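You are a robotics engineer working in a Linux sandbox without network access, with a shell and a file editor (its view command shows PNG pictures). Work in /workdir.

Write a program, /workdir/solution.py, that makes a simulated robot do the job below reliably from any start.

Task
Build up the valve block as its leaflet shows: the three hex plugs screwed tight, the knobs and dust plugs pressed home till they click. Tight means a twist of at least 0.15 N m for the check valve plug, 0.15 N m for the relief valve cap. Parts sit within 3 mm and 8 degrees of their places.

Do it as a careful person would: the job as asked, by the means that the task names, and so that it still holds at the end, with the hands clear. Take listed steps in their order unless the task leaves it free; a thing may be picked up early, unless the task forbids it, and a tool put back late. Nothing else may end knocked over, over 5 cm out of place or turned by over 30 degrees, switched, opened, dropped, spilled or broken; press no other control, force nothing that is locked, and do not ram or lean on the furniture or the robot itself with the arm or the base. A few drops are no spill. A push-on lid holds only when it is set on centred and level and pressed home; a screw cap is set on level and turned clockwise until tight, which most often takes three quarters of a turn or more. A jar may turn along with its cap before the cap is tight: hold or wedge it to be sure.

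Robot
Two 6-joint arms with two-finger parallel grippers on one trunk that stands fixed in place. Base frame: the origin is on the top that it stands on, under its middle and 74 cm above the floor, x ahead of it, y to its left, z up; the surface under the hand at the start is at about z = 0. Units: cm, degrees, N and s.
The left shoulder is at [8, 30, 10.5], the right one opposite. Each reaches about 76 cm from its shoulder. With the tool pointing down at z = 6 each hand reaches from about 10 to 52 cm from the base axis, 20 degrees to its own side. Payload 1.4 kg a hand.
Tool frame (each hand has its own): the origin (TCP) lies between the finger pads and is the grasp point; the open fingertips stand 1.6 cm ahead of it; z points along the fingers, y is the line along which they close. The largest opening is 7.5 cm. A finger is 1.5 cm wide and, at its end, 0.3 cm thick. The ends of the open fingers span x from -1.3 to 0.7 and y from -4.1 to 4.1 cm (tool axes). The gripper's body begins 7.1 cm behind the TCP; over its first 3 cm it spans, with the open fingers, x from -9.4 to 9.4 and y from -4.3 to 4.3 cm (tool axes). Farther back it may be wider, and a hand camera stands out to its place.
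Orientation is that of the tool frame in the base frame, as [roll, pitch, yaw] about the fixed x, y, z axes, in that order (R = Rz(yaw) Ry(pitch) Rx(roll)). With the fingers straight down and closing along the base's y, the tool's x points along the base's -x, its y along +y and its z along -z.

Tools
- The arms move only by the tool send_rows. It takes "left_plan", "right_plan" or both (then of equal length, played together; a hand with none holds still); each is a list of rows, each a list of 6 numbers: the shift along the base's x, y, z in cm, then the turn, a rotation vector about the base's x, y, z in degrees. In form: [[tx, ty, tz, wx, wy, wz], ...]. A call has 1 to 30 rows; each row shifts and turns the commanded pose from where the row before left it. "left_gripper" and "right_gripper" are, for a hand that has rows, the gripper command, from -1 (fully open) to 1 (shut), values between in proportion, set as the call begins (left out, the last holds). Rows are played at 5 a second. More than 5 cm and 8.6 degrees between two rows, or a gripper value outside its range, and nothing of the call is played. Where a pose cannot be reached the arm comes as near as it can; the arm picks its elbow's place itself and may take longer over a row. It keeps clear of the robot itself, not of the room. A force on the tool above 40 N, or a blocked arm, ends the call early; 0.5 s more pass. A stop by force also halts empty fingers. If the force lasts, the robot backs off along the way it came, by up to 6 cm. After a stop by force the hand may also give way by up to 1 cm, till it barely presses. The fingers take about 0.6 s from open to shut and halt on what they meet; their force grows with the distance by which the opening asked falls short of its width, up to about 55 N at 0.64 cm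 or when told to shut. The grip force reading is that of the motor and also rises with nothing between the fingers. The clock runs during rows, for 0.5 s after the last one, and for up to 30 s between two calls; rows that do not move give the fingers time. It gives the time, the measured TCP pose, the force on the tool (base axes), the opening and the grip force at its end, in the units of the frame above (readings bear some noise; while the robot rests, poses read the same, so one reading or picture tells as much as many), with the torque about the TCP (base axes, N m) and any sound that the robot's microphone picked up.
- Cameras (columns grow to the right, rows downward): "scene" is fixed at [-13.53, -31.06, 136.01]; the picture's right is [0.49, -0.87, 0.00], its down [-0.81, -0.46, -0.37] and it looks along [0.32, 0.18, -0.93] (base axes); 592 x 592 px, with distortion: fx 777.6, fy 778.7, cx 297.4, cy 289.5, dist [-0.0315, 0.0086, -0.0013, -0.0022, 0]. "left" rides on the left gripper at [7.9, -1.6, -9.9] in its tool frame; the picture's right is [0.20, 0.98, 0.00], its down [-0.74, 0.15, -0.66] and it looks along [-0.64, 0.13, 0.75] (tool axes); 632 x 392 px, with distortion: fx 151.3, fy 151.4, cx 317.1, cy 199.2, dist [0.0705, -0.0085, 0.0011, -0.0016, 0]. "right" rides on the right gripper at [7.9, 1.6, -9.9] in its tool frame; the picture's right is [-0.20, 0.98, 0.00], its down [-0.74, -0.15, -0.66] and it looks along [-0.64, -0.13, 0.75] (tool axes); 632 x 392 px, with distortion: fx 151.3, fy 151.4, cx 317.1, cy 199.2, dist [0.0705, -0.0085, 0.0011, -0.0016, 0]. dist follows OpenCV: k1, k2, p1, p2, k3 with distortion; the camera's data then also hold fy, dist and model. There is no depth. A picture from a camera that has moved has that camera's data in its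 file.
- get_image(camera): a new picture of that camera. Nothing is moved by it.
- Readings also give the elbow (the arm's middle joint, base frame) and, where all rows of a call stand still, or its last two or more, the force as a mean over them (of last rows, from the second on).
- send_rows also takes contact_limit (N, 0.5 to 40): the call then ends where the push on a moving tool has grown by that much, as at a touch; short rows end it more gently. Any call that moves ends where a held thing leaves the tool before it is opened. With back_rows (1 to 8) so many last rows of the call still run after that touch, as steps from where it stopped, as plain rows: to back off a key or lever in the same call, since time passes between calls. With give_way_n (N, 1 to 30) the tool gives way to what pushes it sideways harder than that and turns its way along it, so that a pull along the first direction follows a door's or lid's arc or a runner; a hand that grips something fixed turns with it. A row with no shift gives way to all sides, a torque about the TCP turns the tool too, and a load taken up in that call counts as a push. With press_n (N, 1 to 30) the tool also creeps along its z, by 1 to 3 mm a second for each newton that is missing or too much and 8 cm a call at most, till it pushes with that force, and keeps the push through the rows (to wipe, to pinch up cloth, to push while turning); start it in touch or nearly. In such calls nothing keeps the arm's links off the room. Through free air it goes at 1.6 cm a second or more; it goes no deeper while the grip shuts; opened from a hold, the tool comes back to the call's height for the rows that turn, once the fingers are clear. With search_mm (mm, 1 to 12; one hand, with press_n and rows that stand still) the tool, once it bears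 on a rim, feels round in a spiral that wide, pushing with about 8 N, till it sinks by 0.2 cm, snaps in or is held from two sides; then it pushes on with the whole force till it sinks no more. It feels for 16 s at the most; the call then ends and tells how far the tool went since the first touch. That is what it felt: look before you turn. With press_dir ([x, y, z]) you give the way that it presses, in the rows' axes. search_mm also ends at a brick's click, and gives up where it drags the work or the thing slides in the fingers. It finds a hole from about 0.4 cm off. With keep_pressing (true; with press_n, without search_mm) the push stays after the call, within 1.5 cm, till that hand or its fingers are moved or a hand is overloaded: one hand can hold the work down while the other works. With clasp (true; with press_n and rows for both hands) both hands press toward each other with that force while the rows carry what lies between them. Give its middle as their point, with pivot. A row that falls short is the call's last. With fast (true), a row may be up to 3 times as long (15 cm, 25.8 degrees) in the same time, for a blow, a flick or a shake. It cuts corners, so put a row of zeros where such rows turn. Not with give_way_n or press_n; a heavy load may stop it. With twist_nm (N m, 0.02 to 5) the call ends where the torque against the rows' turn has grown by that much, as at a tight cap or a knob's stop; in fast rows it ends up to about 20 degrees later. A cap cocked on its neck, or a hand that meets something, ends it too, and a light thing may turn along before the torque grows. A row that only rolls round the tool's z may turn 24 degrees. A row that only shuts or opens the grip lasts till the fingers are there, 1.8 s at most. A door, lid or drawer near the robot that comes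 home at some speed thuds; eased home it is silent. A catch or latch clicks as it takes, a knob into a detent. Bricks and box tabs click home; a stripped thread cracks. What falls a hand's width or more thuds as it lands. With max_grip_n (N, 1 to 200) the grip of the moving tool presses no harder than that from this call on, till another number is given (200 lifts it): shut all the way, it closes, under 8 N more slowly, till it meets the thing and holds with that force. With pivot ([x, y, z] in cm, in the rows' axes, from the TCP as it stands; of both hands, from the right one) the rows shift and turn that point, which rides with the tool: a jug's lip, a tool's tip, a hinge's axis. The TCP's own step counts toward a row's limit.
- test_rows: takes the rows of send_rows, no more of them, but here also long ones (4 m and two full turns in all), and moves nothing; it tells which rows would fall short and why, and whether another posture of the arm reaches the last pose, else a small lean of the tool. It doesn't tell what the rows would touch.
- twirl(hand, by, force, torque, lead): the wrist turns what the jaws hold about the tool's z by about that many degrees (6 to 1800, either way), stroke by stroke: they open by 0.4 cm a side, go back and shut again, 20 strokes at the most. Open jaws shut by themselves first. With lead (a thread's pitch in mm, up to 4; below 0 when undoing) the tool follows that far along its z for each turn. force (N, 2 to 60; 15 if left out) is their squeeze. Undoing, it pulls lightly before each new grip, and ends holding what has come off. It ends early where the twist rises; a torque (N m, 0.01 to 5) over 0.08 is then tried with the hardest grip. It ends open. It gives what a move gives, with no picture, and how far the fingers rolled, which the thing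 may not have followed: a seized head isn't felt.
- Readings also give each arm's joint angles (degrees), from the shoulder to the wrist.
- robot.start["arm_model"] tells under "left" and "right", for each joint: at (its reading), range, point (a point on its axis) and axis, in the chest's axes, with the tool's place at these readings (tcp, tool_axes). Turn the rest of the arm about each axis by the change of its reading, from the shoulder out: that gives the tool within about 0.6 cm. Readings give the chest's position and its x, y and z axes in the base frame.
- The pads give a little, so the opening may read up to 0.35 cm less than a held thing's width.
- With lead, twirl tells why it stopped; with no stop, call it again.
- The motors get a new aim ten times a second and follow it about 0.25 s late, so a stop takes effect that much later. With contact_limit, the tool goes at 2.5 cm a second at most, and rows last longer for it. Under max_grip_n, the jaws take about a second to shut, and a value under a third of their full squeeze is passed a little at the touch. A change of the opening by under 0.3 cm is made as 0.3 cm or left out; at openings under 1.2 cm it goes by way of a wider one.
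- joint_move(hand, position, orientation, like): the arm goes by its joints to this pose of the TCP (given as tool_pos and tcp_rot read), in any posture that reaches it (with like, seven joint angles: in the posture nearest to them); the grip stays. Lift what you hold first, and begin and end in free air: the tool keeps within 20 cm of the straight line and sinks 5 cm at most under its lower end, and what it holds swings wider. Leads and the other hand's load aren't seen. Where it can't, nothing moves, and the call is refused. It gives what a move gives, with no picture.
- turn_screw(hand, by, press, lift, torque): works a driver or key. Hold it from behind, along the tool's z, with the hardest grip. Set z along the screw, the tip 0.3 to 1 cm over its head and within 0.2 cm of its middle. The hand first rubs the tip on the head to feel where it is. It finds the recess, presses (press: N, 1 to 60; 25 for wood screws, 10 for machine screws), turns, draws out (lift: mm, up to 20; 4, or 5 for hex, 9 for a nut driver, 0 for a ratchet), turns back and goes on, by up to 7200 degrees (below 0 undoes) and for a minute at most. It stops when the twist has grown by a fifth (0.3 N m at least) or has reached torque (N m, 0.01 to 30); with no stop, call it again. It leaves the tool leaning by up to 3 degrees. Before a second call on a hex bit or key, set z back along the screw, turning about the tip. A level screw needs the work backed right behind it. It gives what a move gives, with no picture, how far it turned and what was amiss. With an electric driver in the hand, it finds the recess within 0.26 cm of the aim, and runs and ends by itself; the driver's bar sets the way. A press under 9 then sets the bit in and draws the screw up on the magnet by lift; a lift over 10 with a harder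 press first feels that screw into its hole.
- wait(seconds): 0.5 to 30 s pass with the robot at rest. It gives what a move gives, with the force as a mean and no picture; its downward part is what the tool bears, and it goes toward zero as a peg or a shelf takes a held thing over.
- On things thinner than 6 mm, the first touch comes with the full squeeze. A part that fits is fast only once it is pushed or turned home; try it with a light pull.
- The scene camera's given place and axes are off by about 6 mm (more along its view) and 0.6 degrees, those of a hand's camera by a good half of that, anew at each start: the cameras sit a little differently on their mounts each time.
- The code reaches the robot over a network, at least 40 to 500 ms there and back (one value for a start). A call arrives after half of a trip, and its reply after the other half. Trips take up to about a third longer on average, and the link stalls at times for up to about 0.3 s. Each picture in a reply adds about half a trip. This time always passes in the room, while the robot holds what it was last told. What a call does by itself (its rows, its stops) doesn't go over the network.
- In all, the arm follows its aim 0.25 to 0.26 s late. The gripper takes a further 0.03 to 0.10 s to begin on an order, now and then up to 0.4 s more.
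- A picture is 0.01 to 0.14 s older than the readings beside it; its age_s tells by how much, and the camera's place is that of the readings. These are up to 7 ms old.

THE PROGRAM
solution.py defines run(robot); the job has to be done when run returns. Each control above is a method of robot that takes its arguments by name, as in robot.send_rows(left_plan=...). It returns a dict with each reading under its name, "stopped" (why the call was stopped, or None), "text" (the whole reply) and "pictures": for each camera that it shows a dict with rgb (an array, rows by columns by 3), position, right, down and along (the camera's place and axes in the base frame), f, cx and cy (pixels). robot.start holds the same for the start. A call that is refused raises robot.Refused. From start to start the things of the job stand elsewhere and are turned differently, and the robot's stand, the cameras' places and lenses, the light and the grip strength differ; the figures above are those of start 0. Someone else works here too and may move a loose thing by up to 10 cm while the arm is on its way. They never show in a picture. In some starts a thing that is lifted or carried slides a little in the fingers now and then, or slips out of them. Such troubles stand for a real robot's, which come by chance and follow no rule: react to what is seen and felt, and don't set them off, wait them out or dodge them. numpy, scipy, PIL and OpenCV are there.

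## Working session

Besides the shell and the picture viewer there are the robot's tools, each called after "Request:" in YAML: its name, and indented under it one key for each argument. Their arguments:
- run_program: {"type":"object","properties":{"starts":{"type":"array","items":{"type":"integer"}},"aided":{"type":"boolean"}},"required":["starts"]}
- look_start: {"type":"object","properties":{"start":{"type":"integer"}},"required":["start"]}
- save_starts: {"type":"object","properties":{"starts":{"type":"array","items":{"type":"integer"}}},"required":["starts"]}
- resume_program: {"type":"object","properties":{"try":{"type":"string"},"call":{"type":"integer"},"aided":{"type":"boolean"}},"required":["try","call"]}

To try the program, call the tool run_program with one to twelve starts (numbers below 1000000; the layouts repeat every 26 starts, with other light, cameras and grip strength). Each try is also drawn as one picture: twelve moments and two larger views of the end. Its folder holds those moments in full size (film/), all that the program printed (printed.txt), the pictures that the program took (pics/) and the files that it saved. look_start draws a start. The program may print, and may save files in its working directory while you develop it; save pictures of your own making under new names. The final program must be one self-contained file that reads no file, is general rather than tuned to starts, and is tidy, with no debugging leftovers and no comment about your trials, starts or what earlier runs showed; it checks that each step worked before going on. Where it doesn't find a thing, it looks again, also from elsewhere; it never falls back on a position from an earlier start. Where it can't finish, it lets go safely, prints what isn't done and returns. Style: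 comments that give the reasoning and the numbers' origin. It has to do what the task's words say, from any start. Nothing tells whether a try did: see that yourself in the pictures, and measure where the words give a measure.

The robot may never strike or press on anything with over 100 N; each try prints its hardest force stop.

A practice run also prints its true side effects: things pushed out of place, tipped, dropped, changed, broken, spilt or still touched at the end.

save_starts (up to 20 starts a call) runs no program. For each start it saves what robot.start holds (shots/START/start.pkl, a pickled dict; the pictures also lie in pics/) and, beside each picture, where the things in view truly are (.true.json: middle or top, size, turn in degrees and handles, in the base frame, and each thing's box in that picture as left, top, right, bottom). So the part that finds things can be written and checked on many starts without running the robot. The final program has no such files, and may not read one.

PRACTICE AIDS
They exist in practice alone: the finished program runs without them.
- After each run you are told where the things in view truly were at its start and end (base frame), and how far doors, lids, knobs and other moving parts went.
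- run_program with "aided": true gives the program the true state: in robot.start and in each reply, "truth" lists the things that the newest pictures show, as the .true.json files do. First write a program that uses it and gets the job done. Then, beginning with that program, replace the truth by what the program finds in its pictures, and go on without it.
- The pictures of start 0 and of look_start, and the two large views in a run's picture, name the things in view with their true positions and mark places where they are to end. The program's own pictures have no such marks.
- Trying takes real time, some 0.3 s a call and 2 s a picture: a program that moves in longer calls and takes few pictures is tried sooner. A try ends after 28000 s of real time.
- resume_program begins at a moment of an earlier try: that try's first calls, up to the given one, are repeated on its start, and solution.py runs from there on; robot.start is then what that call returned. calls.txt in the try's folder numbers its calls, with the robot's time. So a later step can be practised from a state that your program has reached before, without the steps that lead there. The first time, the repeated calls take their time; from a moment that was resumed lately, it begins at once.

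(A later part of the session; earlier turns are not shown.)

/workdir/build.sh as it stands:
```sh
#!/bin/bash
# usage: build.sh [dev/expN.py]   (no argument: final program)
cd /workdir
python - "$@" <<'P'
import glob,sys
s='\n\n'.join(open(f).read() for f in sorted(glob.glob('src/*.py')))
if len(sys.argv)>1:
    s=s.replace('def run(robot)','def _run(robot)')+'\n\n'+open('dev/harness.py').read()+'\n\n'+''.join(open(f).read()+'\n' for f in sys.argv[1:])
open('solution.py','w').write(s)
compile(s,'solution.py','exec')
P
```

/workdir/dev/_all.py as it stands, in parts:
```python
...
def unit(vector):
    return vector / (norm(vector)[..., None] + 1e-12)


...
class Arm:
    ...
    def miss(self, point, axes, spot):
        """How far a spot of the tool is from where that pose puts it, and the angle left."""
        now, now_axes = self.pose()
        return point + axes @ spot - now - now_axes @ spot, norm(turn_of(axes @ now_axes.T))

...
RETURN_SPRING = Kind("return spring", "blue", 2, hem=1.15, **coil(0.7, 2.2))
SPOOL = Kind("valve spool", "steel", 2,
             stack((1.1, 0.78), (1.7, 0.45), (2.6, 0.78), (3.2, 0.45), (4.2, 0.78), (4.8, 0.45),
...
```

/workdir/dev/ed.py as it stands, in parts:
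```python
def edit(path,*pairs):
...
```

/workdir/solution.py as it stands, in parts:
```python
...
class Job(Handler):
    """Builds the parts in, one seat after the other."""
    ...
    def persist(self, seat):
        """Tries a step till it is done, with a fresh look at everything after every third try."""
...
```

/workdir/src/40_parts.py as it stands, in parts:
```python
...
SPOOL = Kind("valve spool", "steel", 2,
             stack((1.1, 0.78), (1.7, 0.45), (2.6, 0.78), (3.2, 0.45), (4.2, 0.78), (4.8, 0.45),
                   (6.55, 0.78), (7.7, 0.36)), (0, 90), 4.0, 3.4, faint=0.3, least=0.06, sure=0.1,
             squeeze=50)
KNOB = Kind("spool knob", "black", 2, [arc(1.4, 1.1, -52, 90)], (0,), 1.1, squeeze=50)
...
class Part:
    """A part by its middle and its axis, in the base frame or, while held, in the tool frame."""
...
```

```bash
cd /workdir && sed -n 1,300p src/70_handle.py
```

```text
# ---------------------------------------------------------------------------------------------
# Taking parts, standing them up and handing them on
# ---------------------------------------------------------------------------------------------

BITE = 0.45  # the fingertips end this far past the point at which they pinch
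GIVE = 0.05  # by this much a light touch reads too deep
TILTS = np.array([0, 12, -12, 24, -24, 34, -34, 43])  # beyond these the hand meets the bench
HEADINGS = np.arange(0, 360, 10)

# left: the part's tilt after the hand has done what it can to right it; risk: the share of the
# cost that is due to tight gaps and earlier failures; direct: it can go straight to its seat.
Grip = namedtuple("Grip", "arm point axes joints opening left risk cost axis askew direct")


def tips_beyond(axes, way, width=0.0):
    """How far the fingertips' corners reach that way, from the point at which they pinch."""
    corners = axes @ np.array([[x, 0, BITE + 0.15] for x in (FRONT, FINGER[0, 1])]).T
    return (way @ corners).max(-1) + np.abs(axes[..., 1] @ way) * width / 2


def ring_grips(ring):
    """An O-ring would fold if squeezed across, so it is taken by its cord.

    On its peg, the hand is rolled to bring one finger under its outside. One that leans on its
    peg is taken in the same way, where it is highest.
    """
    headings = HEADINGS if ring.axis[2] > 0.99 else bearing(ring.axis) + np.array([-20, 0, 20])
    tilts, sides = np.array(list(product((0, 14, -14, 26), (-1, 1)))).T[..., None]
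    axes = aimed(headings + 90 * sides, tilts, -25 * sides * ring.perched)
    cord = (ring.kind.radius - 0.5) * sides[..., None] * unit(axes[..., 1] * [1, 1, 0])
    lean = turn(np.degrees(np.cross(UP, ring.axis)))
    return ring.centre + (cord - (TIP - 0.1) * axes[..., 2]) @ lean.T, lean @ axes, ring.kind.width


def square_grips(part, floor):
    """Tool points, axes and the part's width, as [style, heading], with the pads square to it.

    In one style the part sits alike in the hand.
    """
    kind, headings, width = part.kind, HEADINGS, part.kind.width
    if kind in RINGS:
        return ring_grips(part)
    if abs(part.axis[2]) < 0.99 and kind is not KNOB:
        headings = bearing(part.axis) + np.array([0, 180])
    if part.axis[2] < 0.99:
        width = 2 * kind.radius
    axes = aimed(headings, TILTS[:, None])
    heights = np.full(axes.shape[:2], kind.waist)
    if kind.hem:
        heights = np.where(axes[..., 2] @ part.axis < 0.1, np.minimum(
            kind.hem + tips_beyond(axes, -part.axis), kind.length + 0.1), kind.length / 2)
    pinch = part.at(heights)
    pinch[..., 2] = np.maximum(pinch[..., 2], floor + 0.15 + tips_beyond(axes, -UP))
    return pinch - (TIP - BITE) * axes[..., 2], axes, width


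def askew_grips(part, floor, axes, aside):
    """Tool points and openings for any axes, and whether the pads get far enough round the part.

    It may lie that far off to one side; then one finger rakes it to the middle.
    """
    kind, rise = part.kind, np.outer(axes[..., 1] @ part.axis, UP)
    near, far = kind.depth(rise), kind.depth(-rise)
    height = kind.waist if part.axis[2] > 0.99 else kind.length / 2
    pinch = part.at(height) + axes[..., 1] * (
        aside + (far - near) / 2 - (height - kind.length / 2) * rise[:, 2])[:, None]
    openings = near + far + 2 * np.abs(aside) + 0.7
    lift = np.maximum(floor + 0.15 + tips_beyond(axes, -UP, openings + 0.3) - pinch[:, 2], 0)
    sound = (lift < 0.45) & (openings <= WIDE) & (openings * np.abs(axes[:, 2, 1]) < 1.8)
    return pinch + np.outer(lift, UP) - (TIP - BITE) * axes[..., 2], openings, sound


def gripped(part, point, axes):
    """A part in the tool frame, once the pads have pushed it to the middle and square to them."""
    held, kind = part.seen_from(point, axes), part.kind
    if kind is KNOB:
        held.centre[1] -= held.at(kind.waist)[1]
    elif kind not in RINGS:
        held.centre[1], held.axis = 0, -UP if kind is BALL else unit(held.axis * [1, 0, 1])
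    return held


def awkward(joints):
    """A cost that prefers the wrist near the middle of its range, and the elbow well bent.

    A stretched arm is hard to bring to a height: each degree of play moves it by nearly 1 cm.
    """
    return (np.abs(joints[..., 5]) / 100 + np.abs(joints[..., 4] - 90) / 60
            + np.maximum(60 - joints[..., 2], 0) / 10)


class Handler(Bench):
    """Finds a part and ends up holding it upright in a hand that can bring it to its seat."""

    def __init__(self, robot):
        super().__init__(robot)
        self.finder = Finder(self.room)
        self.failures = []  # the grips that did not work
        self.unfound = 0  # how many of its kind were missing when a part was last taken

    # -- planning

    def usable(self, arm, points, axes, opening, skip=(), rise=2.5, margin=3.0):
        """Joint angles at tool poses and straight above them, and the least gap on the way."""
        gaps, joints = np.full(len(points), -9.0), np.zeros((len(points), 2, 6))
        good = (axes[:, 2, 2] < -0.5) & (norm((points - arm.base)[:, :2]) < 62)
        if good.any():
            low, reached = arm.solve(points[good], axes[good], margin=margin)
            joints[good, 0] = low
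            good[good] = reached
        if good.any():
            high, reached = arm.solve(points[good] + rise * UP, axes[good], joints[good, 0], margin)
            joints[good, 1] = high
            good[good] = reached
        if good.any():
            way = np.concatenate([joints[good], joints[good].mean(1, keepdims=True)], 1)
            opening = np.broadcast_to(opening, good.shape)[good, None]
            gaps[good] = self.room.clearance(arm, way, opening, skip=skip).min(1)
        return joints, gaps

    @staticmethod
    def first_reachable(arm, joints, order, sink=0.6):
        """The first of these pairs of postures that the robot lets the arm take."""
        return next((i for i in order[:25] if arm.can_reach(joints[i, ::-1], sink=sink)), None)

    def put_poses(self, arm, held, seat, margin=3.0):
        """Tool axes and postures that hold a part over its seat, spun about it, best first."""
        tool = np.array([0.0, 1.0, 0.0])
        tool = unit(tool - (tool @ held.axis) * held.axis)
        axes = turn(np.outer(HEADINGS, UP)) @ np.array([np.cross(tool, held.axis), tool, held.axis])
        points = seat.point(seat.aim) - axes @ held.at(0)
        # The gaps are judged with the fingertips just clear of the block.
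        lowest = (points[:, None] + fingertips(held.kind.width) @ transposed(axes))[..., 2].min()
        lift = max(TOP + 0.2 - lowest, 0)
        joints, gaps = self.usable(arm, points + lift * UP, axes, held.kind.width + 0.6, (),
                                   max(seat.rim, 0) + 2.0 - seat.aim - lift, margin)
        cost = awkward(joints[:, 0]) + norm(joints[:, 1] - arm.joints) / 400
        cost -= np.minimum(gaps, 0.5)
        order = [i for i in cost.argsort() if gaps[i] > 0]
        return axes[order], joints[order]

    def plan_grip(self, part, seat, like=None):
        """The best way to take a part: straight to its seat, or else on to a free place.

        With like, the hand is there already and keeps near that grip.
        """
        ways = [(0.0, partial(self.plain_grips, 1.3)), (0.7, partial(self.plain_grips, 0.7))]
        if part.kind not in RINGS and not (part.perched and part.centre[2] > 2):
            ways.append((2.0, self.cornered_grips))
        options = []
        for cost, way in ways:
            grips = [grip._replace(cost=grip.cost + cost)
                     for arm in ([like.arm] if like else self.able)
                     for grip in way(arm, part, seat, like)]
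            grips.sort(key=lambda grip: grip.cost)
            options += grips[:12] + grips[12:200:8]  # the best ones may all be out of reach alike
            if grips and grips[0].risk < 1.2:
                break
        options.sort(key=lambda grip: grip.cost)
        for slack, grip in product((0.6, 0.25), options):
            if grip.arm.can_reach(grip.joints[::-1], slack, slack):
                part.axis = grip.axis
                return grip
        raise Trouble(f"there is no way to take the {part.kind.name}")

    def destined(self, grip, part, seat, fits, style=0):
        """A grip with the note whether it leads straight to the seat; fits caches that by style."""
        if style not in fits:
            held = gripped(part, grip.point, grip.axes)
            fits[style] = len(self.put_poses(grip.arm, held, seat, 4.5)[1]) > 1
        # A spool that is put down may topple, and is hard to get upright again.
        detour = 0 if fits[style] else 30 if part.kind is SPOOL else 4
        return grip._replace(direct=fits[style], cost=grip.cost + detour)

    def plain_grips(self, room, arm, part, seat, like):
        """Yields clear grips with the pads square to the part, and open by that much beyond it."""
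        kind, upright = part.kind, part.axis[2] > 0.99 or part.kind in RINGS
        ready = (upright or kind is SPOOL) and not part.lodged
        for axis in [part.axis] + [-part.axis] * (kind.reversible and not upright):
            part.axis = axis
            points, axes, width = square_grips(part, max(part.foot, self.room.level(part.centre)))
            styles = np.indices(points.shape[:2])[0]
            fits = {} if ready else dict.fromkeys(styles[:, 0], False)
            keep = norm(turn_of(axes @ like.axes.T)) < 11 if like else styles >= 0
            openings = np.full(keep.sum(), width + room)
            for i, grip in self.rate(arm, part, points[keep], axes[keep], openings)[0].items():
                yield self.destined(grip, part, seat, fits, styles[keep][i])

    def cornered_grips(self, arm, part, seat, like):
        """Yields unlike grips for a part in a tight spot, only to get it out of there.

        The gaps are too narrow for a grid to hit, so the best of random grips are varied on.
        """
        random, found = self.room.random, []
        axes = aimed(*random.uniform([0, -38, -30], [360, 46, 30], (1500, 3)).T)
        if like:
            axes = turn(random.normal(0, 2, (200, 3))) @ like.axes
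        aside = random.uniform(-2.5, 2.5, len(axes)) * random.integers(2, size=len(axes))
        floor = max(part.foot, self.room.level(part.centre))
        for spread in (1.5, 1) if like else (7, 5, 3, 2, 2):
            points, openings, sound = askew_grips(part, floor, axes, aside)
            axes, aside = axes[sound], aside[sound]
            grips, gaps = self.rate(arm, part, points[sound], axes, openings[sound], True)
            costs = 100 - gaps
            for i, grip in grips.items():
                costs[i] = grip.cost + abs(aside[i]) / 2
                found.append(grip._replace(cost=costs[i]))
            if gaps.max(initial=-9) < -3:
                break
            best = costs.argsort()[:40].repeat(8)
            noise = random.normal(0, spread, (len(best), 4))
            axes, aside = turn(noise[:, :3]) @ axes[best], aside[best] + noise[:, 3] / 15
        fits = {} if part.kind is BALL else {0: False}
        while found:
            best = min(found, key=lambda grip: grip.cost)
            yield self.destined(best, part, seat, fits)
            found = [grip for grip in found if np.abs(grip.joints - best.joints).max() > 5]

    def rate(self, arm, part, points, axes, openings, askew=False):
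        """The grips that keep clear of everything else, by their numbers, and all their gaps."""
        joints, gaps = self.usable(arm, points, axes, openings, [part])
        least = 0.01 if part.kind in RINGS else 0.1
        for share in (0.67, 0.33) * askew:  # nothing else may lie between the fingers
            if (clear := gaps > least).any():
                gaps[clear] = np.minimum(gaps[clear], self.room.clearance(
                    arm, joints[clear, 0], share * openings[clear], skip=[part]))
        clear = np.flatnonzero(gaps > least)
        if not len(clear):
            return {}, gaps
        points, axes, joints, openings = points[clear], axes[clear], joints[clear], openings[clear]
        # Where the bench itself is the nearest thing, the gap to the others is what counts.
        higher = self.usable(arm, points + 0.6 * UP, axes, openings, [part])[1]
        risks = (2 * np.maximum(0.6 - gaps[clear], 0) + 1.5 * (1 - higher.clip(0, 1))
                 + np.maximum(1.5 - arm.own_gap(joints[:, 0]), 0))
        for failed in self.failures:
            risks += 2.0 * ((norm(points - failed.point) < 1.5)
                            & (norm(turn_of(axes @ failed.axes.T)) < 25))
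        eyes = points + 2.5 * UP + axes @ arm.nominal_eye
        blind = self.room.behind_block(eyes, part.centre, 0.6) & (part.foot < TOP - 1)
        left = tilt_of(apply(aimed(0, np.arange(-39, 46, 3)), (part.axis @ axes)[:, None])).min(1)
        costs = (risks + tilt_of(-axes[..., 2]) / 15 + awkward(joints[:, 0]) + 1.5 * blind
                 + norm(part.centre - arm.base) / 30 + (part.axis[2] < 0.99) * left / 4)
        return {i: Grip(arm, *row, part.axis, askew, False) for i, *row
                in zip(clear, points, axes, joints, openings, left, risks, costs)}, gaps

    def free_places(self, giver, seat):
        """Places on the bench with room all round, best for the hand nearest to the seat."""
        x, y = np.meshgrid(np.arange(15, 45, 2.0), np.arange(-42, 43, 2.0) + self.block.origin[1])
        places = np.c_[x.ravel(), y.ravel(), np.zeros(x.size)]
        room = np.min([box_distance(places + UP, *box) - 2 * (box[2][2] > 5)
                       for box in self.room.boxes()]
                      + [rod_distance(places + UP, *rod) for rod in self.room.rods()], axis=0)
        taker = min(self.able, key=lambda arm: norm(arm.base - seat.point(0)))
        cost = -np.minimum(room, 6) + norm(places - giver.pose()[0]) / 20
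        for arm in (giver, taker):
            cost += np.maximum(np.abs(norm(places - arm.base) - 29) - 6, 0) * 0.6
        return places[[i for i in cost.argsort() if room[i] > 2.5]]

    # -- doing

    def view_of(self, part, arm):
        """A picture from where the hand is. For a part on the block, that sets the arm right."""
        return self.align(arm, part.centre) if part.centre[2] > TOP - 1 else self.snap(arm)

    def touch(self, grip):
        """Feels for the bench or the tray near a grip. Gives how much higher the hand really is.

        Away from the block the arm's height is off by up to 1 cm. The fingers go down on either
        side of the part if there is room, or else on a free spot near it.
        """
        arm, opening, options = grip.arm, min(grip.opening + 0.8, WIDE), []
        shifts = np.vstack([np.zeros(3)] + [radius * circle(12) for radius in (3.5, 5, 7, 10)])
        lean = np.degrees(np.cross(grip.axes[:, 2], -UP))
        for share in (0, 0.5):
            axes = turn(share * lean) @ grip.axes
            tips = fingertips(opening) @ axes.T
            points = grip.point + TIP * (grip.axes - axes)[:, 2] + shifts
            levels = self.room.level(points[:, None, None] + tips[:, None] + 0.8 * circle(6))
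            floors = levels.max((1, 2))
            points[:, 2] = floors + 0.7 - tips[:, 2].min()
            joints, gaps = self.usable(arm, points, np.tile(axes, (len(points), 1, 1)), opening)
            good = (gaps > 0.5) & (levels.min((1, 2)) == floors) & np.isin(floors, (0, TRAY_TOP))
            cost = norm(shifts) + 6 * share + 3 * np.maximum(2 - arm.own_gap(joints[:, 0]), 0)
            cost += self.room.random.uniform(0, 5 * (len(self.failures) > 1), len(cost))
            options += [(cost[i], share or norm(shifts[i]), floors[i], joints[i])
                        for i in np.flatnonzero(good)]
        options.sort(key=lambda option: option[0])
        i = self.first_reachable(arm, np.array([option[3] for option in options]),
                                 range(len(options)), 2.0)
        if i is None:
            return 0.0
        _, detour, floor, joints = options[i]
        if detour:
            self.travel(arm, joints[1], opening, rest=1)
        arm.slide(*arm.pose(joints[0]), speed=6.0, opening=opening, free=False)
        felt = arm.feel(0.45, 2.0, firm=True)
        point, axes = felt or arm.pose()
        error = floor - GIVE - (point + fingertips(arm.width) @ axes.T)[:, 2].min()
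        if not felt or abs(error) > 1.3:
            raise Trouble("the fingers did not find the bench")
```

```bash
cd /workdir/dev && grep -n "valve spool\|!!\|find_stem\|stands" ../runs/043_start314/notes.txt | grep -v "SNAP\|look_at" | sed -E 's/ +/ /g; s/grip\([^)]*\)//; s/valve spool/sp/g' | cut -c1-170 | sed -n 1,70p
```

```text
4:[65 p29 156s] <sp [39.04 21.49 4.45] t0 g1.5 m0.23>
6:[65 p29 156s] <sp [ 39.35 -31.52 4.45] t0 g0.1 m0.15>
48:[129 p39 303s] FIT [sp +3.3] cpu 54
50:[132 p40 312s] recheck <sp [39.04 21.49 4.45] t0 g1.5 m0.23> pic40 -> <sp [38.95 21.72 4.45] t0 g2.2 m0.27> | truth-belief [ 0.25 -0.22 0.05] tilt 0
52:[140 p41 325s] look <sp [39.35 21.6 4.45] t0 g1.7 m0.20> shift [ 0.11 -0.11 0. ] truth-belief [-0.15 -0.1 0.05] tilt 0
53:[145 p41 336s] take  <sp [39.35 21.6 4.45] t0 g2.2 m0.27> pic40 -> None | pic41 w 1.49 truth-belief(tool) [ 0.15 -0.06 -0.39] tilt 2
54:[146 p41 338s] NOTE inject travel sp [39.7 10.36 9.38]
55:[149 p41 344s] !! travel Dropped the sp has left the fingers
57:[151 p41 347s] SEARCH sp [40.04 10.12 10.24]
58:[153 p42 351s] search sp [40.04 10.12 10.24] -> None | 
59:[153 p42 351s] FIT [sp +3.3] cpu 58
61:[156 p43 365s] find_stem <sp [33.59 2.57 0.78] t90 g2.9 m0.42> [ 0.34 -0.94 0. ] flip
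62:[156 p43 365s] recheck <sp [33.59 2.67 0.78] t90 g4.3 m0.45> pic43 -> <sp [33.15 3.69 0.78] t90 g2.9 m0.42> | truth-belief [ 0.45 -1.19 0.02] tilt 90
63:[159 p44 379s] find_stem <sp [33.35 2.39 0.78] t90 g2.4 m0.26> [ 0.34 -0.94 0. ] flip
64:[159 p44 379s] recheck <sp [33.15 3.69 0.78] t90 g2.9 m0.42> pic44 -> <sp [32.84 3.59 0.78] t90 g2.4 m0.26> | truth-belief [ 0.76 -1.09 0.02] tilt 90
65:[159 p44 379s] !! plan_grip Trouble there is no way to take the sp
66:[159 p44 379s] !! plan_grip Trouble there is no way to take the sp
70:[168 p47 410s] find_stem <sp [33.84 2.59 0.78] t90 g4.2 m0.43> [ 0.34 -0.94 0. ] flip
71:[168 p47 410s] recheck <sp [32.84 3.59 0.78] t90 g2.4 m0.26> pic45 pic46 pic47 -> <sp [33.69 3.15 0.78] t90 g4.2 m0.43> | truth-belief [-0.09 -0.65 0.02] tilt 90
72:[168 p47 410s] examine <sp [32.84 3.59 0.78] t90 g2.4 m0.26> -> None | 
73:[170 p48 421s] find_stem <sp [33.79 2.75 0.78] t90 g3.1 m0.34> [ 0.34 -0.94 0. ] flip
74:[170 p48 421s] recheck <sp [33.69 3.15 0.78] t90 g4.2 m0.43> pic48 -> <sp [32.99 3.75 0.78] t90 g3.1 m0.34> | truth-belief [ 0.61 -1.25 0.02] tilt 90
75:[170 p48 421s] !! plan_grip Trouble there is no way to take the sp
76:[170 p48 421s] !! plan_grip Trouble there is no way to take the sp
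78:[172 p48 428s] FIT [sp +3.3] cpu 74
80:[175 p49 436s] recheck <sp [ 39.35 -31.52 4.45] t0 g0.1 m0.15> pic49 -> <sp [ 39.31 -31.39 4.45] t0 g1.8 m0.25> | truth-belief [ 0.39 -0.01 0.05] tilt 0
82:[183 p50 450s] look <sp [ 39.43 -31.29 4.45] t0 g1.6 m0.21> shift [0. 0.11 0. ] truth-belief [ 0.27 -0.11 0.05] tilt 0
83:[187 p50 459s] take  <sp [ 39.43 -31.29 4.45] t0 g1.8 m0.25> pic49 -> None | pic50 w 1.49 truth-belief(tool) [-0.24 -0.07 -0.23] tilt 0
84:[190 p51 465s] hover right [sp +3.3] -> | pic51 w 1.49 truth-belief(tool) [ 0.14 0.13 -0.04] tilt 1 local [-0.03 0.14 -0.1 ]
88:[201 p51 484s] lower right [sp +3.3] -> None | 
90:[210 p52 505s] stands [sp +3.3] -> True | 
91:[210 p52 505s] fit [sp +3.3] -> None | pic52 truth [-0.22 -0.1 0. ] tilt 0
92:[210 p52 505s] FIT [sp -3.3] cpu 75
94:[210 p52 505s] !! plan_grip Trouble there is no way to take the sp
98:[218 p55 534s] find_stem <sp [33.89 1.77 0.78] t90 g1.9 m0.25> [ 0.34 -0.94 -0. ] 
99:[218 p55 534s] recheck <sp [32.99 3.75 0.78] t90 g3.1 m0.34> pic53 pic54 pic55 -> <sp [33.89 1.77 0.78] t90 g1.9 m0.25> | truth-belief [-0.29 0.73 0.02] tilt 90
100:[218 p55 534s] examine <sp [32.99 3.75 0.78] t90 g3.1 m0.34> -> None | 
101:[221 p56 548s] find_stem <sp [33.39 2.57 0.78] t90 g4.5 m0.56> [ 0.42 -0.91 0. ] 
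102:[221 p56 548s] recheck <sp [33.89 1.77 0.78] t90 g1.9 m0.25> pic56 -> <sp [33.43 2.45 0.78] t90 g4.5 m0.56> | truth-belief [0.17 0.05 0.02] tilt 90
104:[232 p57 566s] look <sp [33.46 2.43 0.78] t90 g3.9 m0.45> shift [0.05 0. 0. ] truth-belief [0.14 0.07 0.02] tilt 90
105:[236 p57 575s] take  <sp [33.46 2.43 0.78] t90 g4.5 m0.56> pic56 -> None | pic57 w 1.49 truth-belief(tool) [ 0.05 0.15 -0.01] tilt 90
106:[236 p57 575s] plan_rest right [sp -3.3] -> [ 38.94 -16.74 2.57] <sp [ 39. -17.09 0.94] t88 g0.0 m0.00> | 
107:[237 p57 582s] NOTE inject travel sp [ 37.11 -12.61 5.58]
108:[240 p57 588s] !! travel Dropped the sp has left the fingers
110:[242 p57 592s] SEARCH sp [ 37.41 -12.11 6.74]
111:[244 p58 597s] search sp [ 37.41 -12.11 6.74] -> None | 
112:[244 p58 597s] FIT [sp -3.3] cpu 90
114:[246 p59 607s] find_stem <sp [39.16 -9.66 0.78] t90 g3.1 m0.41> [0.64 0.77 0. ] 
115:[246 p59 607s] recheck <sp [39.16 -9.66 0.78] t90 g3.5 m0.33> pic59 -> <sp [39.12 -9.78 0.78] t90 g3.1 m0.41> | truth-belief [ 0.08 -0.02 0.02] tilt 90
116:[248 p60 612s] find_stem <sp [39.12 -9.78 0.78] t90 g3.3 m0.40> [0.64 0.77 0. ] 
117:[248 p60 612s] recheck <sp [39.12 -9.78 0.78] t90 g3.1 m0.41> pic60 -> <sp [39.12 -9.78 0.78] t90 g3.3 m0.40> | truth-belief [ 0.08 -0.02 0.02] tilt 90
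119:[259 p61 633s] look <sp [39.21 -9.75 0.78] t90 g3.4 m0.36> shift [ 0. -0.05 0. ] truth-belief [-0.01 -0.05 0.02] tilt 90
120:[268 p61 650s] take  <sp [39.21 -9.75 0.78] t90 g3.3 m0.40> pic60 -> None | pic61 w 1.49 truth-belief(tool) [-0.04 -0.08 -0.17] tilt 91
121:[268 p61 650s] plan_rest right [sp -3.3] -> [ 38.95 -17.36 1.94] <sp [ 39. -17.09 0.84] t91 g0.0 m0.00> | 
122:[276 p61 686s] set_down right [sp -3.3] -> <sp [ 39. -17.09 0.84] t91 g2.0 m2.00> | 
123:[279 p62 697s] recheck <sp [ 39. -17.09 0.84] t91 g2.0 m2.00> pic62 -> <sp [ 39. -17.09 0.84] t91 g2.0 m2.00> | truth-belief [ 2.1 4.99 -0.04] tilt 90 DOUBT
126:[285 p64 718s] recheck <sp [ 39. -17.09 0.84] t91 g2.0 m2.00> pic62 pic63 pic64 -> None | truth-belief [ 2.1 4.99 -0.04] tilt 90
127:[285 p64 718s] examine <sp [ 39. -17.09 0.84] t91 g2.0 m2.00> pic62 -> None | 
128:[287 p65 735s] find_stem <sp [ 41.07 -12.21 0.78] t90 g2.3 m0.27> [0.42 0.91 0. ] 
129:[287 p65 735s] recheck <sp [ 41.07 -12.11 0.78] t90 g3.3 m0.34> pic65 -> <sp [ 41.11 -11.65 0.78] t90 g2.3 m0.27> | truth-belief [-0.01 -0.45 0.02] tilt 90
131:[295 p66 749s] look <sp [ 40.97 -12.26 0.78] t90 g1.1 m0.21> shift [-0.11 -0.48 0. ] truth-belief [0.03 0.16 0.02] tilt 90
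132:[304 p66 766s] take  <sp [ 40.97 -12.26 0.78] t90 g2.3 m0.27> pic65 -> None | pic66 w 1.46 truth-belief(tool) [ 0.23 -0.05 -0.13] tilt 89
133:[304 p66 766s] plan_rest left [sp -3.3] -> [15.97 9.26 4.73] <sp [15. 8.91 3.85] t0 g0.0 m0.00> | 
134:[312 p66 789s] set_down left [sp -3.3] -> <sp [15. 8.91 3.85] t0 g2.0 m2.00> | 
135:[315 p67 799s] recheck <sp [15. 8.91 3.85] t0 g2.0 m2.00> pic67 -> <sp [15.74 9.15 3.85] t0 g2.0 m0.22> | truth-belief [-0.34 -0.35 0.05] tilt 0
137:[322 p68 813s] look <sp [15.7 8.86 3.85] t0 g1.1 m0.14> shift [ 0.05 -0.05 0. ] truth-belief [-0.3 -0.06 0.05] tilt 0
138:[326 p68 822s] take  <sp [15.7 8.86 3.85] t0 g2.0 m0.22> pic67 -> None | pic68 w 1.49 truth-belief(tool) [-0.03 0.2 0.3 ] tilt 1
139:[329 p69 827s] hover right [sp -3.3] -> | pic69 w 1.49 truth-belief(tool) [ 0.11 0.05 -0.1 ] tilt 1 local [ 0.08 0.05 -0. ]
142:[333 p69 835s] lower right [sp -3.3] -> None | 
144:[342 p70 854s] stands [sp -3.3] -> True | 
```

```bash
cd /workdir/dev && grep -n -B8 -A8 "did not find the bench" ../runs/043_start316/notes.txt | sed -E 's/ +/ /g; s/valve spool/sp/g' | cut -c1-200; sed -n 205,350p ../src/55_find.py
```

```text
63-[195 p44 336s] height -2.19 [ 28.83 -26.86 4.31] [0.3, 0.0, 1.0] 
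64-[195 p44 336s] lower right [sp +3.3] -> None | 
65-[198 p44 341s] over [ 28.86 -26.84 11.45] 3.5 -> right | 
66-[203 p45 351s] stands [sp +3.3] -> True | 
67-[203 p45 351s] fit [sp +3.3] -> None | pic45 truth [-0.16 -0.06 0. ] tilt 0
68-[203 p45 351s] FIT [sp -3.3] cpu 63
69-[203 p45 351s] SNAP 203 [sp -3.3]
70-[205 p46 356s] recheck <sp [ 39.56 -56.31 4.45] t0 g0.1 m0.15> pic46 -> <sp [ 39.56 -56.22 4.45] t0 g1.4 m0.20> | truth-belief [ 0.14 -0.18 0.05] tilt 0
71:[209 p46 362s] !! touch Trouble the fingers did not find the bench
72-[209 p46 362s] RECOVER
73-[211 p46 365s] FIT [sp -3.3] cpu 64
74-[211 p46 365s] SNAP 211 [sp -3.3]
75-[213 p47 372s] recheck <sp [ 39.56 -56.22 4.45] t0 g1.4 m0.20> pic47 -> <sp [ 39.63 -56.29 4.45] t0 g1.3 m0.17> | truth-belief [ 0.07 -0.11 0.05] tilt 0
76-[217 p47 378s] touch grip(right tilt 0 op 2.9 direct True askew False risk 0.0 left 0 q [-33. 42. 63. 75. 90. -63.]) -> -0.05970366957015538 | 
77-[219 p48 380s] look <sp [ 39.44 -56.41 4.45] t0 g1.4 m0.18> shift [-0.16 -0.11 0. ] truth-belief [0.26 0.01 0.05] tilt 0
78-[222 p48 387s] take grip(right tilt 0 op 2.9 direct True askew False risk 0.0 left 0 q [-33. 42. 63. 75. 90. -63.]) <sp [ 39.44 -56.41 4.45] t0 g1.3 m0.17> pic47 -> None | pic48 w 1.51 truth-belief
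79-[225 p49 391s] hover right [sp -3.3] -> | pic49 w 1.51 truth-belief(tool) [ 0.02 -0.09 -0.03] tilt 0 local [ 0.05 -0. -0.04]
                pose = ranked(kind, turn(np.outer(range(-15, 16, 5), UP)) @ pose.axis, patches)[0]
            part = best_place(patches, pose, square(0.3, 0.1))
            part.doubtful = any(rival.gain > 0.87 * pose.gain for rival in rivals
                                if abs(rival.axis[2] - part.axis[2]) > 0.1)
            if self.room.bears(part):
                find[kind] = part
        best = max([part.gain for part in find.values()], default=0)
        return {kind: part for kind, part in find.items()
                if part.gain > 0.6 * best and part.match > max(kind.least, 0.2)}

    def locate(self, views, part, reach=1.0, most=3):
        """A part whose height and axis are known, at the level shift that fits the views best."""
        half = np.hypot(part.kind.length / 2, part.kind.radius) + 0.3
        level = self.room.level(part.centre)
        patches = self.patches(views, part.centre, level, part.kind.colour, half, most, part)
        if not patches or part.foot < level - 3:  # or too little of it stands out of its bore
            return Part(part.kind, part.centre, part.axis)
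        return best_place(patches, part, square(reach, reach / 15))

    def peg_at(self, part):
        """The place of the peg that an O-ring touches, if it is that near to one."""
        pegs = [middle + axes @ peg for (middle, axes, _), peg in product(self.room.trays, PEGS)]
        peg = min(pegs, key=lambda peg: norm(part.centre - peg))
        return peg if part.kind in RINGS and norm((part.centre - peg)[:2]) < 2.5 else None

    def on_perch(self, views, part):
        """A part as it shows in its hole, or at its peg.

        An O-ring that has slipped half off leans by 26 degrees, with its outer side on the tray.
        """
        kind, peg = part.kind, self.peg_at(part)
        if peg is None:
            found = self.locate(views, part)
        elif patches := self.patches(views, peg + 2.8 * UP, TRAY_TOP, kind.colour, 3.3, skip=part):
            found = best_place(patches, Part(kind, peg + 2.88 * UP), square(1.0, 0.07))
            least = 1.1 * found.gain
            for way in circle(16):
                ring = Part(kind, peg + 1.2 * way + 2.7 * UP, way + 2 * UP)
                if ring.axis @ patches[0].ray < -0.25:  # edge-on, any dark line would fit it
                    ring = best_place(patches, ring, square(0.7, 0.1))
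                    if ring.gain > max(least, found.gain):
                        found = ring
        else:
            found = Part(kind, part.centre, part.axis)
        found.perched = True
        return found

    def shows(self, view, part):
        """Whether nothing keeps a view from showing a part that lies there."""
        return bool(self.patches([view], part.centre, self.room.level(part.centre),
                                 part.kind.colour, 0.0, skip=part))

    def missing(self, kind, match=0.0):
        """How many loose parts of a kind have not been found, with a match above that."""
        return self.loose[kind] - sum(part.kind is kind and part.match > match
                                      for part in self.room.parts)

    def forget(self, part):
        self.finds = [find for find in self.finds if part not in find.values()]
        self.share_out()

    def find_hole(self, knob, views):
        """Tips a knob to where a view shows its hole, the only mark on it; tells if one does.

        The hole is darker than the ball beside it and inward of it, also when it is seen at the
        very rim. Its brightness is lower by a logarithm of 0.4 to 1.5, a shadow's by less.
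        """
        level, options = self.room.level(knob.centre), [(0.42, None)]
        aside = square(1.0, 0.04)[:, :2]
        aside = aside[(norm(aside) < 0.985) & (norm(aside) > 0.01), None]
        facing = np.sqrt(1 - norm(aside) ** 2)[..., None]
        beside, inward = circle(8)[:, :1] * unit(aside) @ [[0, 1], [-1, 0]], circle(8)[:, 1:2]
        hole = KNOB.waist * aside + 0.22 * (beside - inward * facing * unit(aside))
        ball = (KNOB.waist * aside + 0.68 * beside - inward * (0.3 + 0.38 * facing) * unit(aside))
        ball = (ball * np.minimum(1, KNOB.waist / norm(ball))[..., None])[:, :5]
        for patch in self.patches(views, knob.centre, level, "black", 2.0, 6, knob):
            middle = best_place([patch], knob, square(0.8, 0.1)).at(KNOB.waist)
            light = log_colours(patch.cut(patch.view.rgb))[..., 2]
            inner, outer = (sample(light, patch.project(middle + spots @ patch.plane))
                            for spots in (hole, ball))
            depth = np.sort(outer, 1)[:, :2].mean(1) - inner.mean(1)
            depth[outer.max(1) > np.median(inner) + 0.6] = 0  # something bright is in front
            if patch.range < 28:
                options.append((depth.max(),
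                                (facing * patch.ray - aside @ patch.plane)[depth.argmax(), 0]))
        axis = max(options, key=lambda option: option[0])[1]
        if axis is not None:
            knob.tip(axis)
            if not knob.perched:
                knob.centre[2], knob.perched = level + KNOB.depth(axis), True
        return axis is not None

    def find_stem(self, spool, views):
        """Turns a lying spool end for end about its thick body, if the views fit that better.

        Only its stem, 1.15 cm long, tells the ends apart, so each view may place it for itself.
        """
        turned = Part(SPOOL, spool.centre - 1.15 * spool.axis, -spool.axis)
        patches = self.patches(views, (spool.centre + turned.centre) / 2,
                               self.room.level(spool.centre), SPOOL.colour, 4.8, skip=spool)
        best = max(spool, turned, key=lambda part: sum(
            best_place([patch], part, square(1.2, 0.1), True).gain for patch in patches))
        spool.centre, spool.axis = best.centre, best.axis

    def recheck(self, part, views):
        """What fresh views make of a known part: the part anew, or None where it is gone.

        It is placed as the first view shows it. One view alone can only put it in doubt.
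        """
        old = next(find for find in self.finds if part in find.values())
        level, known = part.foot if part.views else self.room.level(part.centre), views + part.views
        if part.perched or self.peg_at(part) is not None:
            found = self.on_perch(views, part)
            find = {part.kind: found} if found.seen else {}
        else:
            kinds = [kind for kind in self.wanted() if alike(kind.colour, part.kind.colour)]
            kinds = list(dict.fromkeys([part.kind] + kinds))
            find = self.identify(views, part.centre, level, kinds, part)
            if find and norm((best_of(find).centre - part.centre)[:2]) < 0.8 and part.views:
                find = self.identify(known, part.centre, level, kinds, part)
            else:
                known = views
        # A spool mirrors its tray so well that only the fingers can tell that it is gone.
        hidden = part.kind is SPOOL and part.perched and self.blanks_at(part) < 2
        if not find and (len(views) == 1 or hidden):
            part.doubtful = True
            return part
        self.finds = [other for other in self.finds if other is not old] + [find] * bool(find)
        self.share_out()
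        for fresh in find.values():
            if fresh in self.room.parts:
                if fresh.kind is KNOB:
                    fresh.doubtful = not self.find_hole(fresh, known)
                if fresh.kind is SPOOL and abs(fresh.axis[2]) < 0.5:
                    self.find_stem(fresh, known)
                found = self.locate(views[:1], fresh, 0.6)
                fresh.centre = found.centre if found.seen else fresh.centre
                return fresh
        return None

    def in_hand(self, arm, view):
        """The held part as the hand's own camera shows it.

        Between the pads it cannot be off to the side. Its height was felt, so a shift across
        the line of sight is more likely a level one.
        """
```

```bash
cd /workdir/dev && export OMP_NUM_THREADS=1 && cat ed.py | head -20 && python - <<'E'
from ed import edit
edit('70',('''        From 22 degrees a part rights itself, but a slim spool only from 6. A knob that is not
        upright would roll back, so it is rested in a port of the block, which holds it at any tilt.
''','''        From 22 degrees a part rights itself, but a slim spool only from 6; from more it topples
        and lies. A knob that is not upright would roll back, so it is rested in a port of the
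        block, which holds it at any tilt.
'''),
('''            keep = miss < (miss.min() + 40 if kind is KNOB else 5)
''','''            keep = miss < (miss.min() + 40 if kind in (KNOB, SPOOL) else 5)
'''),
('''                    part = Part(kind, np.r_[part.centre[:2], kind.length / 2])
''','''                    part = Part(kind, np.r_[part.centre[:2], kind.length / 2])
                elif kind is SPOOL:
                    part = Part(kind, np.r_[part.centre[:2], kind.radius],
                                unit(part.axis * [1, 1, 0]))
'''))
E
grep -n "def plan_rest" -A32 ../src/70_handle.py; sed -n 25,110p ../src/40_parts.py
```

```text
def edit(path,*pairs):
    path=path if path.startswith('/') else __import__('glob').glob('/workdir/src/'+path+'*')[0]
    s=open(path).read()
    for p in pairs:
        if len(p)==2:
            a,b=p; assert s.count(a)==1,(path,a,s.count(a)); s=s.replace(a,b)
        else:
            a,z,b=p; assert s.count(a)==1,(path,a,s.count(a)); i=s.index(a); j=s.index(z,i+1) if z else len(s); s=s[:i]+b+s[j:]
    open(path,'w').write(s)
405:    def plan_rest(self, arm, seat):
406-        """Where to put the held part: upright, or else so that the next grip gets it further."""
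407-        held, kind = arm.load, arm.load.kind
408-        for tilt in (0, 1) if kind is KNOB else kind.rests:
409-            points, axes, cost = self.rest_poses(arm, seat, tilt)
410-            if not len(points):
411-                continue
412-            joints, gaps = self.usable(arm, points + 0.1 * UP, axes, arm.width + 1.2)
413-            cost += awkward(joints[:, 0]) - np.minimum(arm.own_gap(joints[:, 0]), 3)
414-            cost += self.room.random.uniform(0, 2 if tilt else 0, len(cost))
415-            options = []
416-            for i in [i for i in cost.argsort() if gaps[i] > 0][:12]:
417-                part = held.posed(points[i], axes[i])
418-                if tilt == 0:
419-                    part = Part(kind, np.r_[part.centre[:2], kind.length / 2])
420-                elif kind is SPOOL:
421-                    part = Part(kind, np.r_[part.centre[:2], kind.radius],
422-                                unit(part.axis * [1, 1, 0]))
423-                try:
424-                    left = self.plan_grip(part, seat).left if tilt else 0
425-                except Trouble:
426-                    left = 180
427-                if arm.can_reach(joints[i, ::-1]):
428-                    options.append((left, points[i], axes[i], joints[i, 1], part))
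429-                    if left < max(18, tilt_of(part.axis) - 72):
430-                        break
431-            if options:
432-                return min(options, key=lambda option: option[0])[1:]
433-        raise Trouble(f"there is no place for the {kind.name}")
434-
435-    def set_down(self, arm, seat):
436-        """Puts the held part on a free place, as upright as the hand can tilt it."""
437-        point, axes, above, part = self.plan_rest(arm, seat)
    return dict(pieces=[[(z, radius - 0.3 + r) for z, r in cord]], rests=(0,), reversible=True,
                hole=[(z, radius - 0.3 - r) for z, r in cord], waist=0.28, width=0.5, faint=0.3,
                least=0.28, squeeze=14)


class Kind:
    """A kind of part. All are round: convex pieces, each given by rings (height, radius).

    Heights count from the part's lower end as it is built in. rests are the tilts of its axis
    at which it can lie on a level surface. The pads take it at its waist; while it stands, the
    fingertips go down to its hem, if it has one, as what is below that goes into the block.
    faint is the share of its silhouette that may fail to show its colour. From the match least
    it counts as seen where it is expected, and from sure anywhere: shadows and marks match by
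    up to 0.4, and so does polished steel.
    """

    def __init__(self, name, colour, count, pieces, rests, waist, hem=None, hole=(),
                 reversible=False, faint=0.5, least=0.1, sure=0.42, squeeze=30, width=None):
        self.name, self.colour, self.count = name, colour, count
        self.pieces = [np.array(piece, float) for piece in pieces]
        self.rings = np.vstack(self.pieces)
        self.hole = np.array(hole, float)
        self.length, self.radius = self.rings.max(0)
        self.rests, self.reversible = rests, reversible
        self.faint, self.least, self.sure = faint, least, sure
        self.waist, self.hem, self.squeeze = waist, hem, squeeze
        self.width = width or 2 * max(np.interp(waist, *piece.T, left=0, right=0)
                                      for piece in self.pieces)

    def depth(self, axis):
        """How far the part reaches below its middle when its axis points that way."""
        rise = np.asarray(axis)[..., 2:]
        return ((self.length / 2 - self.rings[:, 0]) * rise
                + self.rings[:, 1] * np.sqrt(np.maximum(1 - rise ** 2, 0))).max(-1)

    def resting_axes(self):
        axes = []
        for tilt in np.radians(self.rests):
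            count = 1 if np.sin(tilt) < 0.01 else 12
            around = circle(count)[:6 if self.reversible else None]
            axes += list(np.sin(tilt) * around + np.cos(tilt) * UP)
        return axes


BALL = Kind("steel ball", "steel", 2, [arc(0.95, 0.95, -90, 90)], (0,), 0.95, faint=0.35, sure=0.3)
POPPET = Kind("relief poppet", "yellow", 1, [[(0, 0.55), (0.6, 1.15), (1.8, 1.15)]],
              (0, 46, 90, 180), 1.2, 0.95)
CHECK_SPRING = Kind("check spring", "yellow", 2, hem=1.3, **coil(0.9, 2.0))
RELIEF_SPRING = Kind("relief spring", "red", 1, hem=1.5, **coil(1.1, 2.7))
CHECK_RING = Kind("check valve o-ring", "rubber", 2, **torus(1.65))
RELIEF_RING = Kind("relief valve o-ring", "green", 1, **torus(1.85))
CHECK_PLUG = Kind("check valve plug", "steel", 2, stack((1.3, 0.95), (1.5, 1.8), (2.7, 1.45)),
                  (0, 55, 109, 180), 2.1, 1.75, faint=0.4)
RELIEF_CAP = Kind("relief valve cap", "yellow", 1, stack((1.3, 1.15), (1.5, 2.0), (3.2, 1.65)),
                  (0, 55, 103, 180), 2.4, 1.95)
RETURN_SPRING = Kind("return spring", "blue", 2, hem=1.15, **coil(0.7, 2.2))
SPOOL = Kind("valve spool", "steel", 2,
             stack((1.1, 0.78), (1.7, 0.45), (2.6, 0.78), (3.2, 0.45), (4.2, 0.78), (4.8, 0.45),
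                   (6.55, 0.78), (7.7, 0.36)), (0, 90), 4.0, 3.4, faint=0.3, least=0.06, sure=0.1,
             squeeze=50)
KNOB = Kind("spool knob", "black", 2, [arc(1.4, 1.1, -52, 90)], (0,), 1.1, squeeze=50)
DUST_PLUGS = {
    colour: Kind(f"{colour} dust plug", colour, 1, stack((1.0, 0.72), (1.2, 1.2), (2.3, 0.84)),
                 (0, 64, 108, 180), 1.8, 1.45, squeeze=40)
    for colour in PORTS}
KINDS = [BALL, POPPET, CHECK_SPRING, RELIEF_SPRING, CHECK_RING, RELIEF_RING, CHECK_PLUG, RELIEF_CAP,
         RETURN_SPRING, SPOOL, KNOB, *DUST_PLUGS.values()]
RINGS = (CHECK_RING, RELIEF_RING)
SCREWED = (RELIEF_CAP, CHECK_PLUG)
CLICKED = (KNOB, *DUST_PLUGS.values())


def across(axis):
    """Two unit vectors square to an axis and to each other."""
    first = unit(np.cross(axis, [1.0, 0, 0] if abs(axis[0]) < 0.8 else [0, 1.0, 0]))
    return np.array([first, np.cross(axis, first)])


def tilt_of(axis):
    return np.degrees(np.arccos(np.clip(np.asarray(axis)[..., 2], -1, 1)))


class Part:
    """A part by its middle and its axis, in the base frame or, while held, in the tool frame."""

    ROUND = circle(20)[:, :2]
```

```bash
cd /workdir && cat res.sh; grep -n "SNAP" runs/043_start306/notes.txt; grep -n "!!\|stands" runs/043_start306/notes.txt | head -20 | cut -c1-150
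```

```text
#!/bin/bash
# usage: res.sh run call [extra.py]  (build for resume_program)
cd /workdir; ./build.sh dev/job.py $3; echo "RESUME=('$1',$2)" >> solution.py
25:[63 p29 118s] SNAP 63 [return spring +3.3]
37:[90 p34 187s] SNAP 90 [return spring -3.3]
49:[123 p39 237s] SNAP 123 [valve spool +3.3]
64:[153 p45 297s] SNAP 153 [valve spool +3.3]
117:[265 p66 566s] SNAP 265 [valve spool +3.3]
144:[310 p71 653s] SNAP 310 [valve spool -3.3]
155:[333 p74 690s] SNAP 333 [valve spool -3.3]
170:[371 p78 750s] SNAP 371 [valve spool -3.3]
55:[141 p41 269s]   !! travel Dropped the valve spool has left the fingers
89:[192 p57 418s]   !! plan_grip Trouble there is no way to take the valve spool
113:[263 p66 563s]   stands [valve spool +3.3] -> False | 
114:[263 p66 563s]   !! fit Trouble the valve spool is not in its seat
126:[281 p71 609s]   !! plan_rest Trouble there is no place for the valve spool
128:[282 p71 611s]   !! plan_rest Trouble there is no place for the valve spool
130:[283 p71 613s]   !! plan_rest Trouble there is no place for the valve spool
132:[284 p71 615s]   !! plan_rest Trouble there is no place for the valve spool
134:[285 p71 617s]   !! plan_rest Trouble there is no place for the valve spool
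136:[286 p71 619s]   !! plan_rest Trouble there is no place for the valve spool
138:[287 p71 621s]   !! plan_rest Trouble there is no place for the valve spool
140:[288 p71 623s]   !! plan_rest Trouble there is no place for the valve spool
141:[288 p71 623s] !! FAILED there is no place for the valve spool
142:[288 p71 623s]   !! plan_rest Trouble there is no place for the valve spool
150:[329 p73 684s]   !! travel Dropped the valve spool has left the fingers
167:[369 p78 747s]   !! take Trouble something keeps the fingers from the valve spool
183:[407 p82 816s]   stands [valve spool -3.3] -> True | 
```

```bash
cd /workdir && cat > dev/g44.py <<'E'
def _b(job):
    for seat in job.seats:
        if seat.kind in (SPOOL,KNOB) and seat.bore[1]>0 and not seat.done: job.persist(seat)
Job.build=_b
E
./res.sh 043_start319 244 dev/g44.py; tail -3 solution.py
```

```text
Job.build=_b

RESUME=('043_start319',244)
```

Request:
resume_program:
  try: "043_start319"
  call: 244
  aided: true

```text
start 319: the program ran to its end; ended at 885 s after 158 calls; force stops 0; side effects: none; picture: runs/044_start319/film.png
truly, at the start (base frame, cm): steel ball middle [43.7, 37.2, 1.0], turned -122.0 degrees; check spring middle [38.6, 39.1, 2.8], turned -60.0 degrees; check valve o-ring middle [22.3, 37.2, 2.9], turned -90.0 degrees; return spring middle [29.0, 20.8, 1.1], turned 96.0 degrees; valve spool middle [39.7, 31.0, 4.5], turned -90.0 degrees; steel ball middle [17.3, 3.5, 1.0], turned -5.0 degrees; check spring middle [16.5, -6.1, 1.0], turned 67.0 degrees; check valve o-ring middle [22.3, -27.6, 2.9], turned -90.0 degrees; return spring middle [38.9, -3.4, 1.1], turned 109.0 degrees; valve spool middle [39.7, -21.4, 4.5], turned -90.0 degrees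; relief poppet middle [31.3, 41.8, 0.9], turned -176.0 degrees; relief spring middle [21.9, 19.3, 1.4], turned -138.0 degrees; relief valve o-ring middle [33.9, -27.6, 2.9], turned -90.0 degrees; check valve plug middle [16.6, 31.9, 1.4], turned 6.0 degrees; spool knob middle [33.4, 32.8, 3.1], turned -169.0 degrees; dust plug middle [36.0, 6.2, 1.2], turned 48.0 degrees
truly, at the end (base frame, cm): steel ball middle [43.7, 37.2, 1.0], turned -122.0 degrees; check spring middle [38.6, 39.1, 2.8], turned -60.0 degrees; check valve o-ring middle [22.3, 37.2, 2.9], turned -90.0 degrees; valve spool middle [28.7, 8.1, 6.7], turned 106.0 degrees; steel ball middle [17.3, 3.5, 1.0], turned -5.0 degrees; check spring middle [16.5, -6.1, 1.0], turned 67.0 degrees; check valve o-ring middle [22.3, -27.6, 2.9], turned -90.0 degrees; valve spool middle [39.7, -21.4, 4.5], turned -90.0 degrees; relief poppet middle [31.3, 41.8, 0.9], turned -176.0 degrees; relief spring middle [21.9, 19.3, 1.4], turned -138.0 degrees; relief valve o-ring middle [33.9, -27.6, 2.9], turned -90.0 degrees; check valve plug middle [16.6, 31.9, 1.4], turned 6.0 degrees; spool knob middle [28.7, 8.1, 10.7], turned 140.0 degrees; dust plug middle [36.0, 6.2, 1.2], turned 48.0 degrees; check valve plug middle [16.4, -20.0, 1.4], turned 124.0 degrees; spool knob middle [27.9, -35.8, 1.3], turned 180.0 degrees
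built
calls 158 pics 27 cpu 35 MB 264
```

```bash
cd /workdir && export OMP_NUM_THREADS=1 && ./build.sh && python dev/lint.py | grep -v "attr? grip"; cp solution.py dev/final_045.py; rm -rf src_045; cp -r src src_045; wc -l solution.py
```

```text
unused []
long []
3189 solution.py
```

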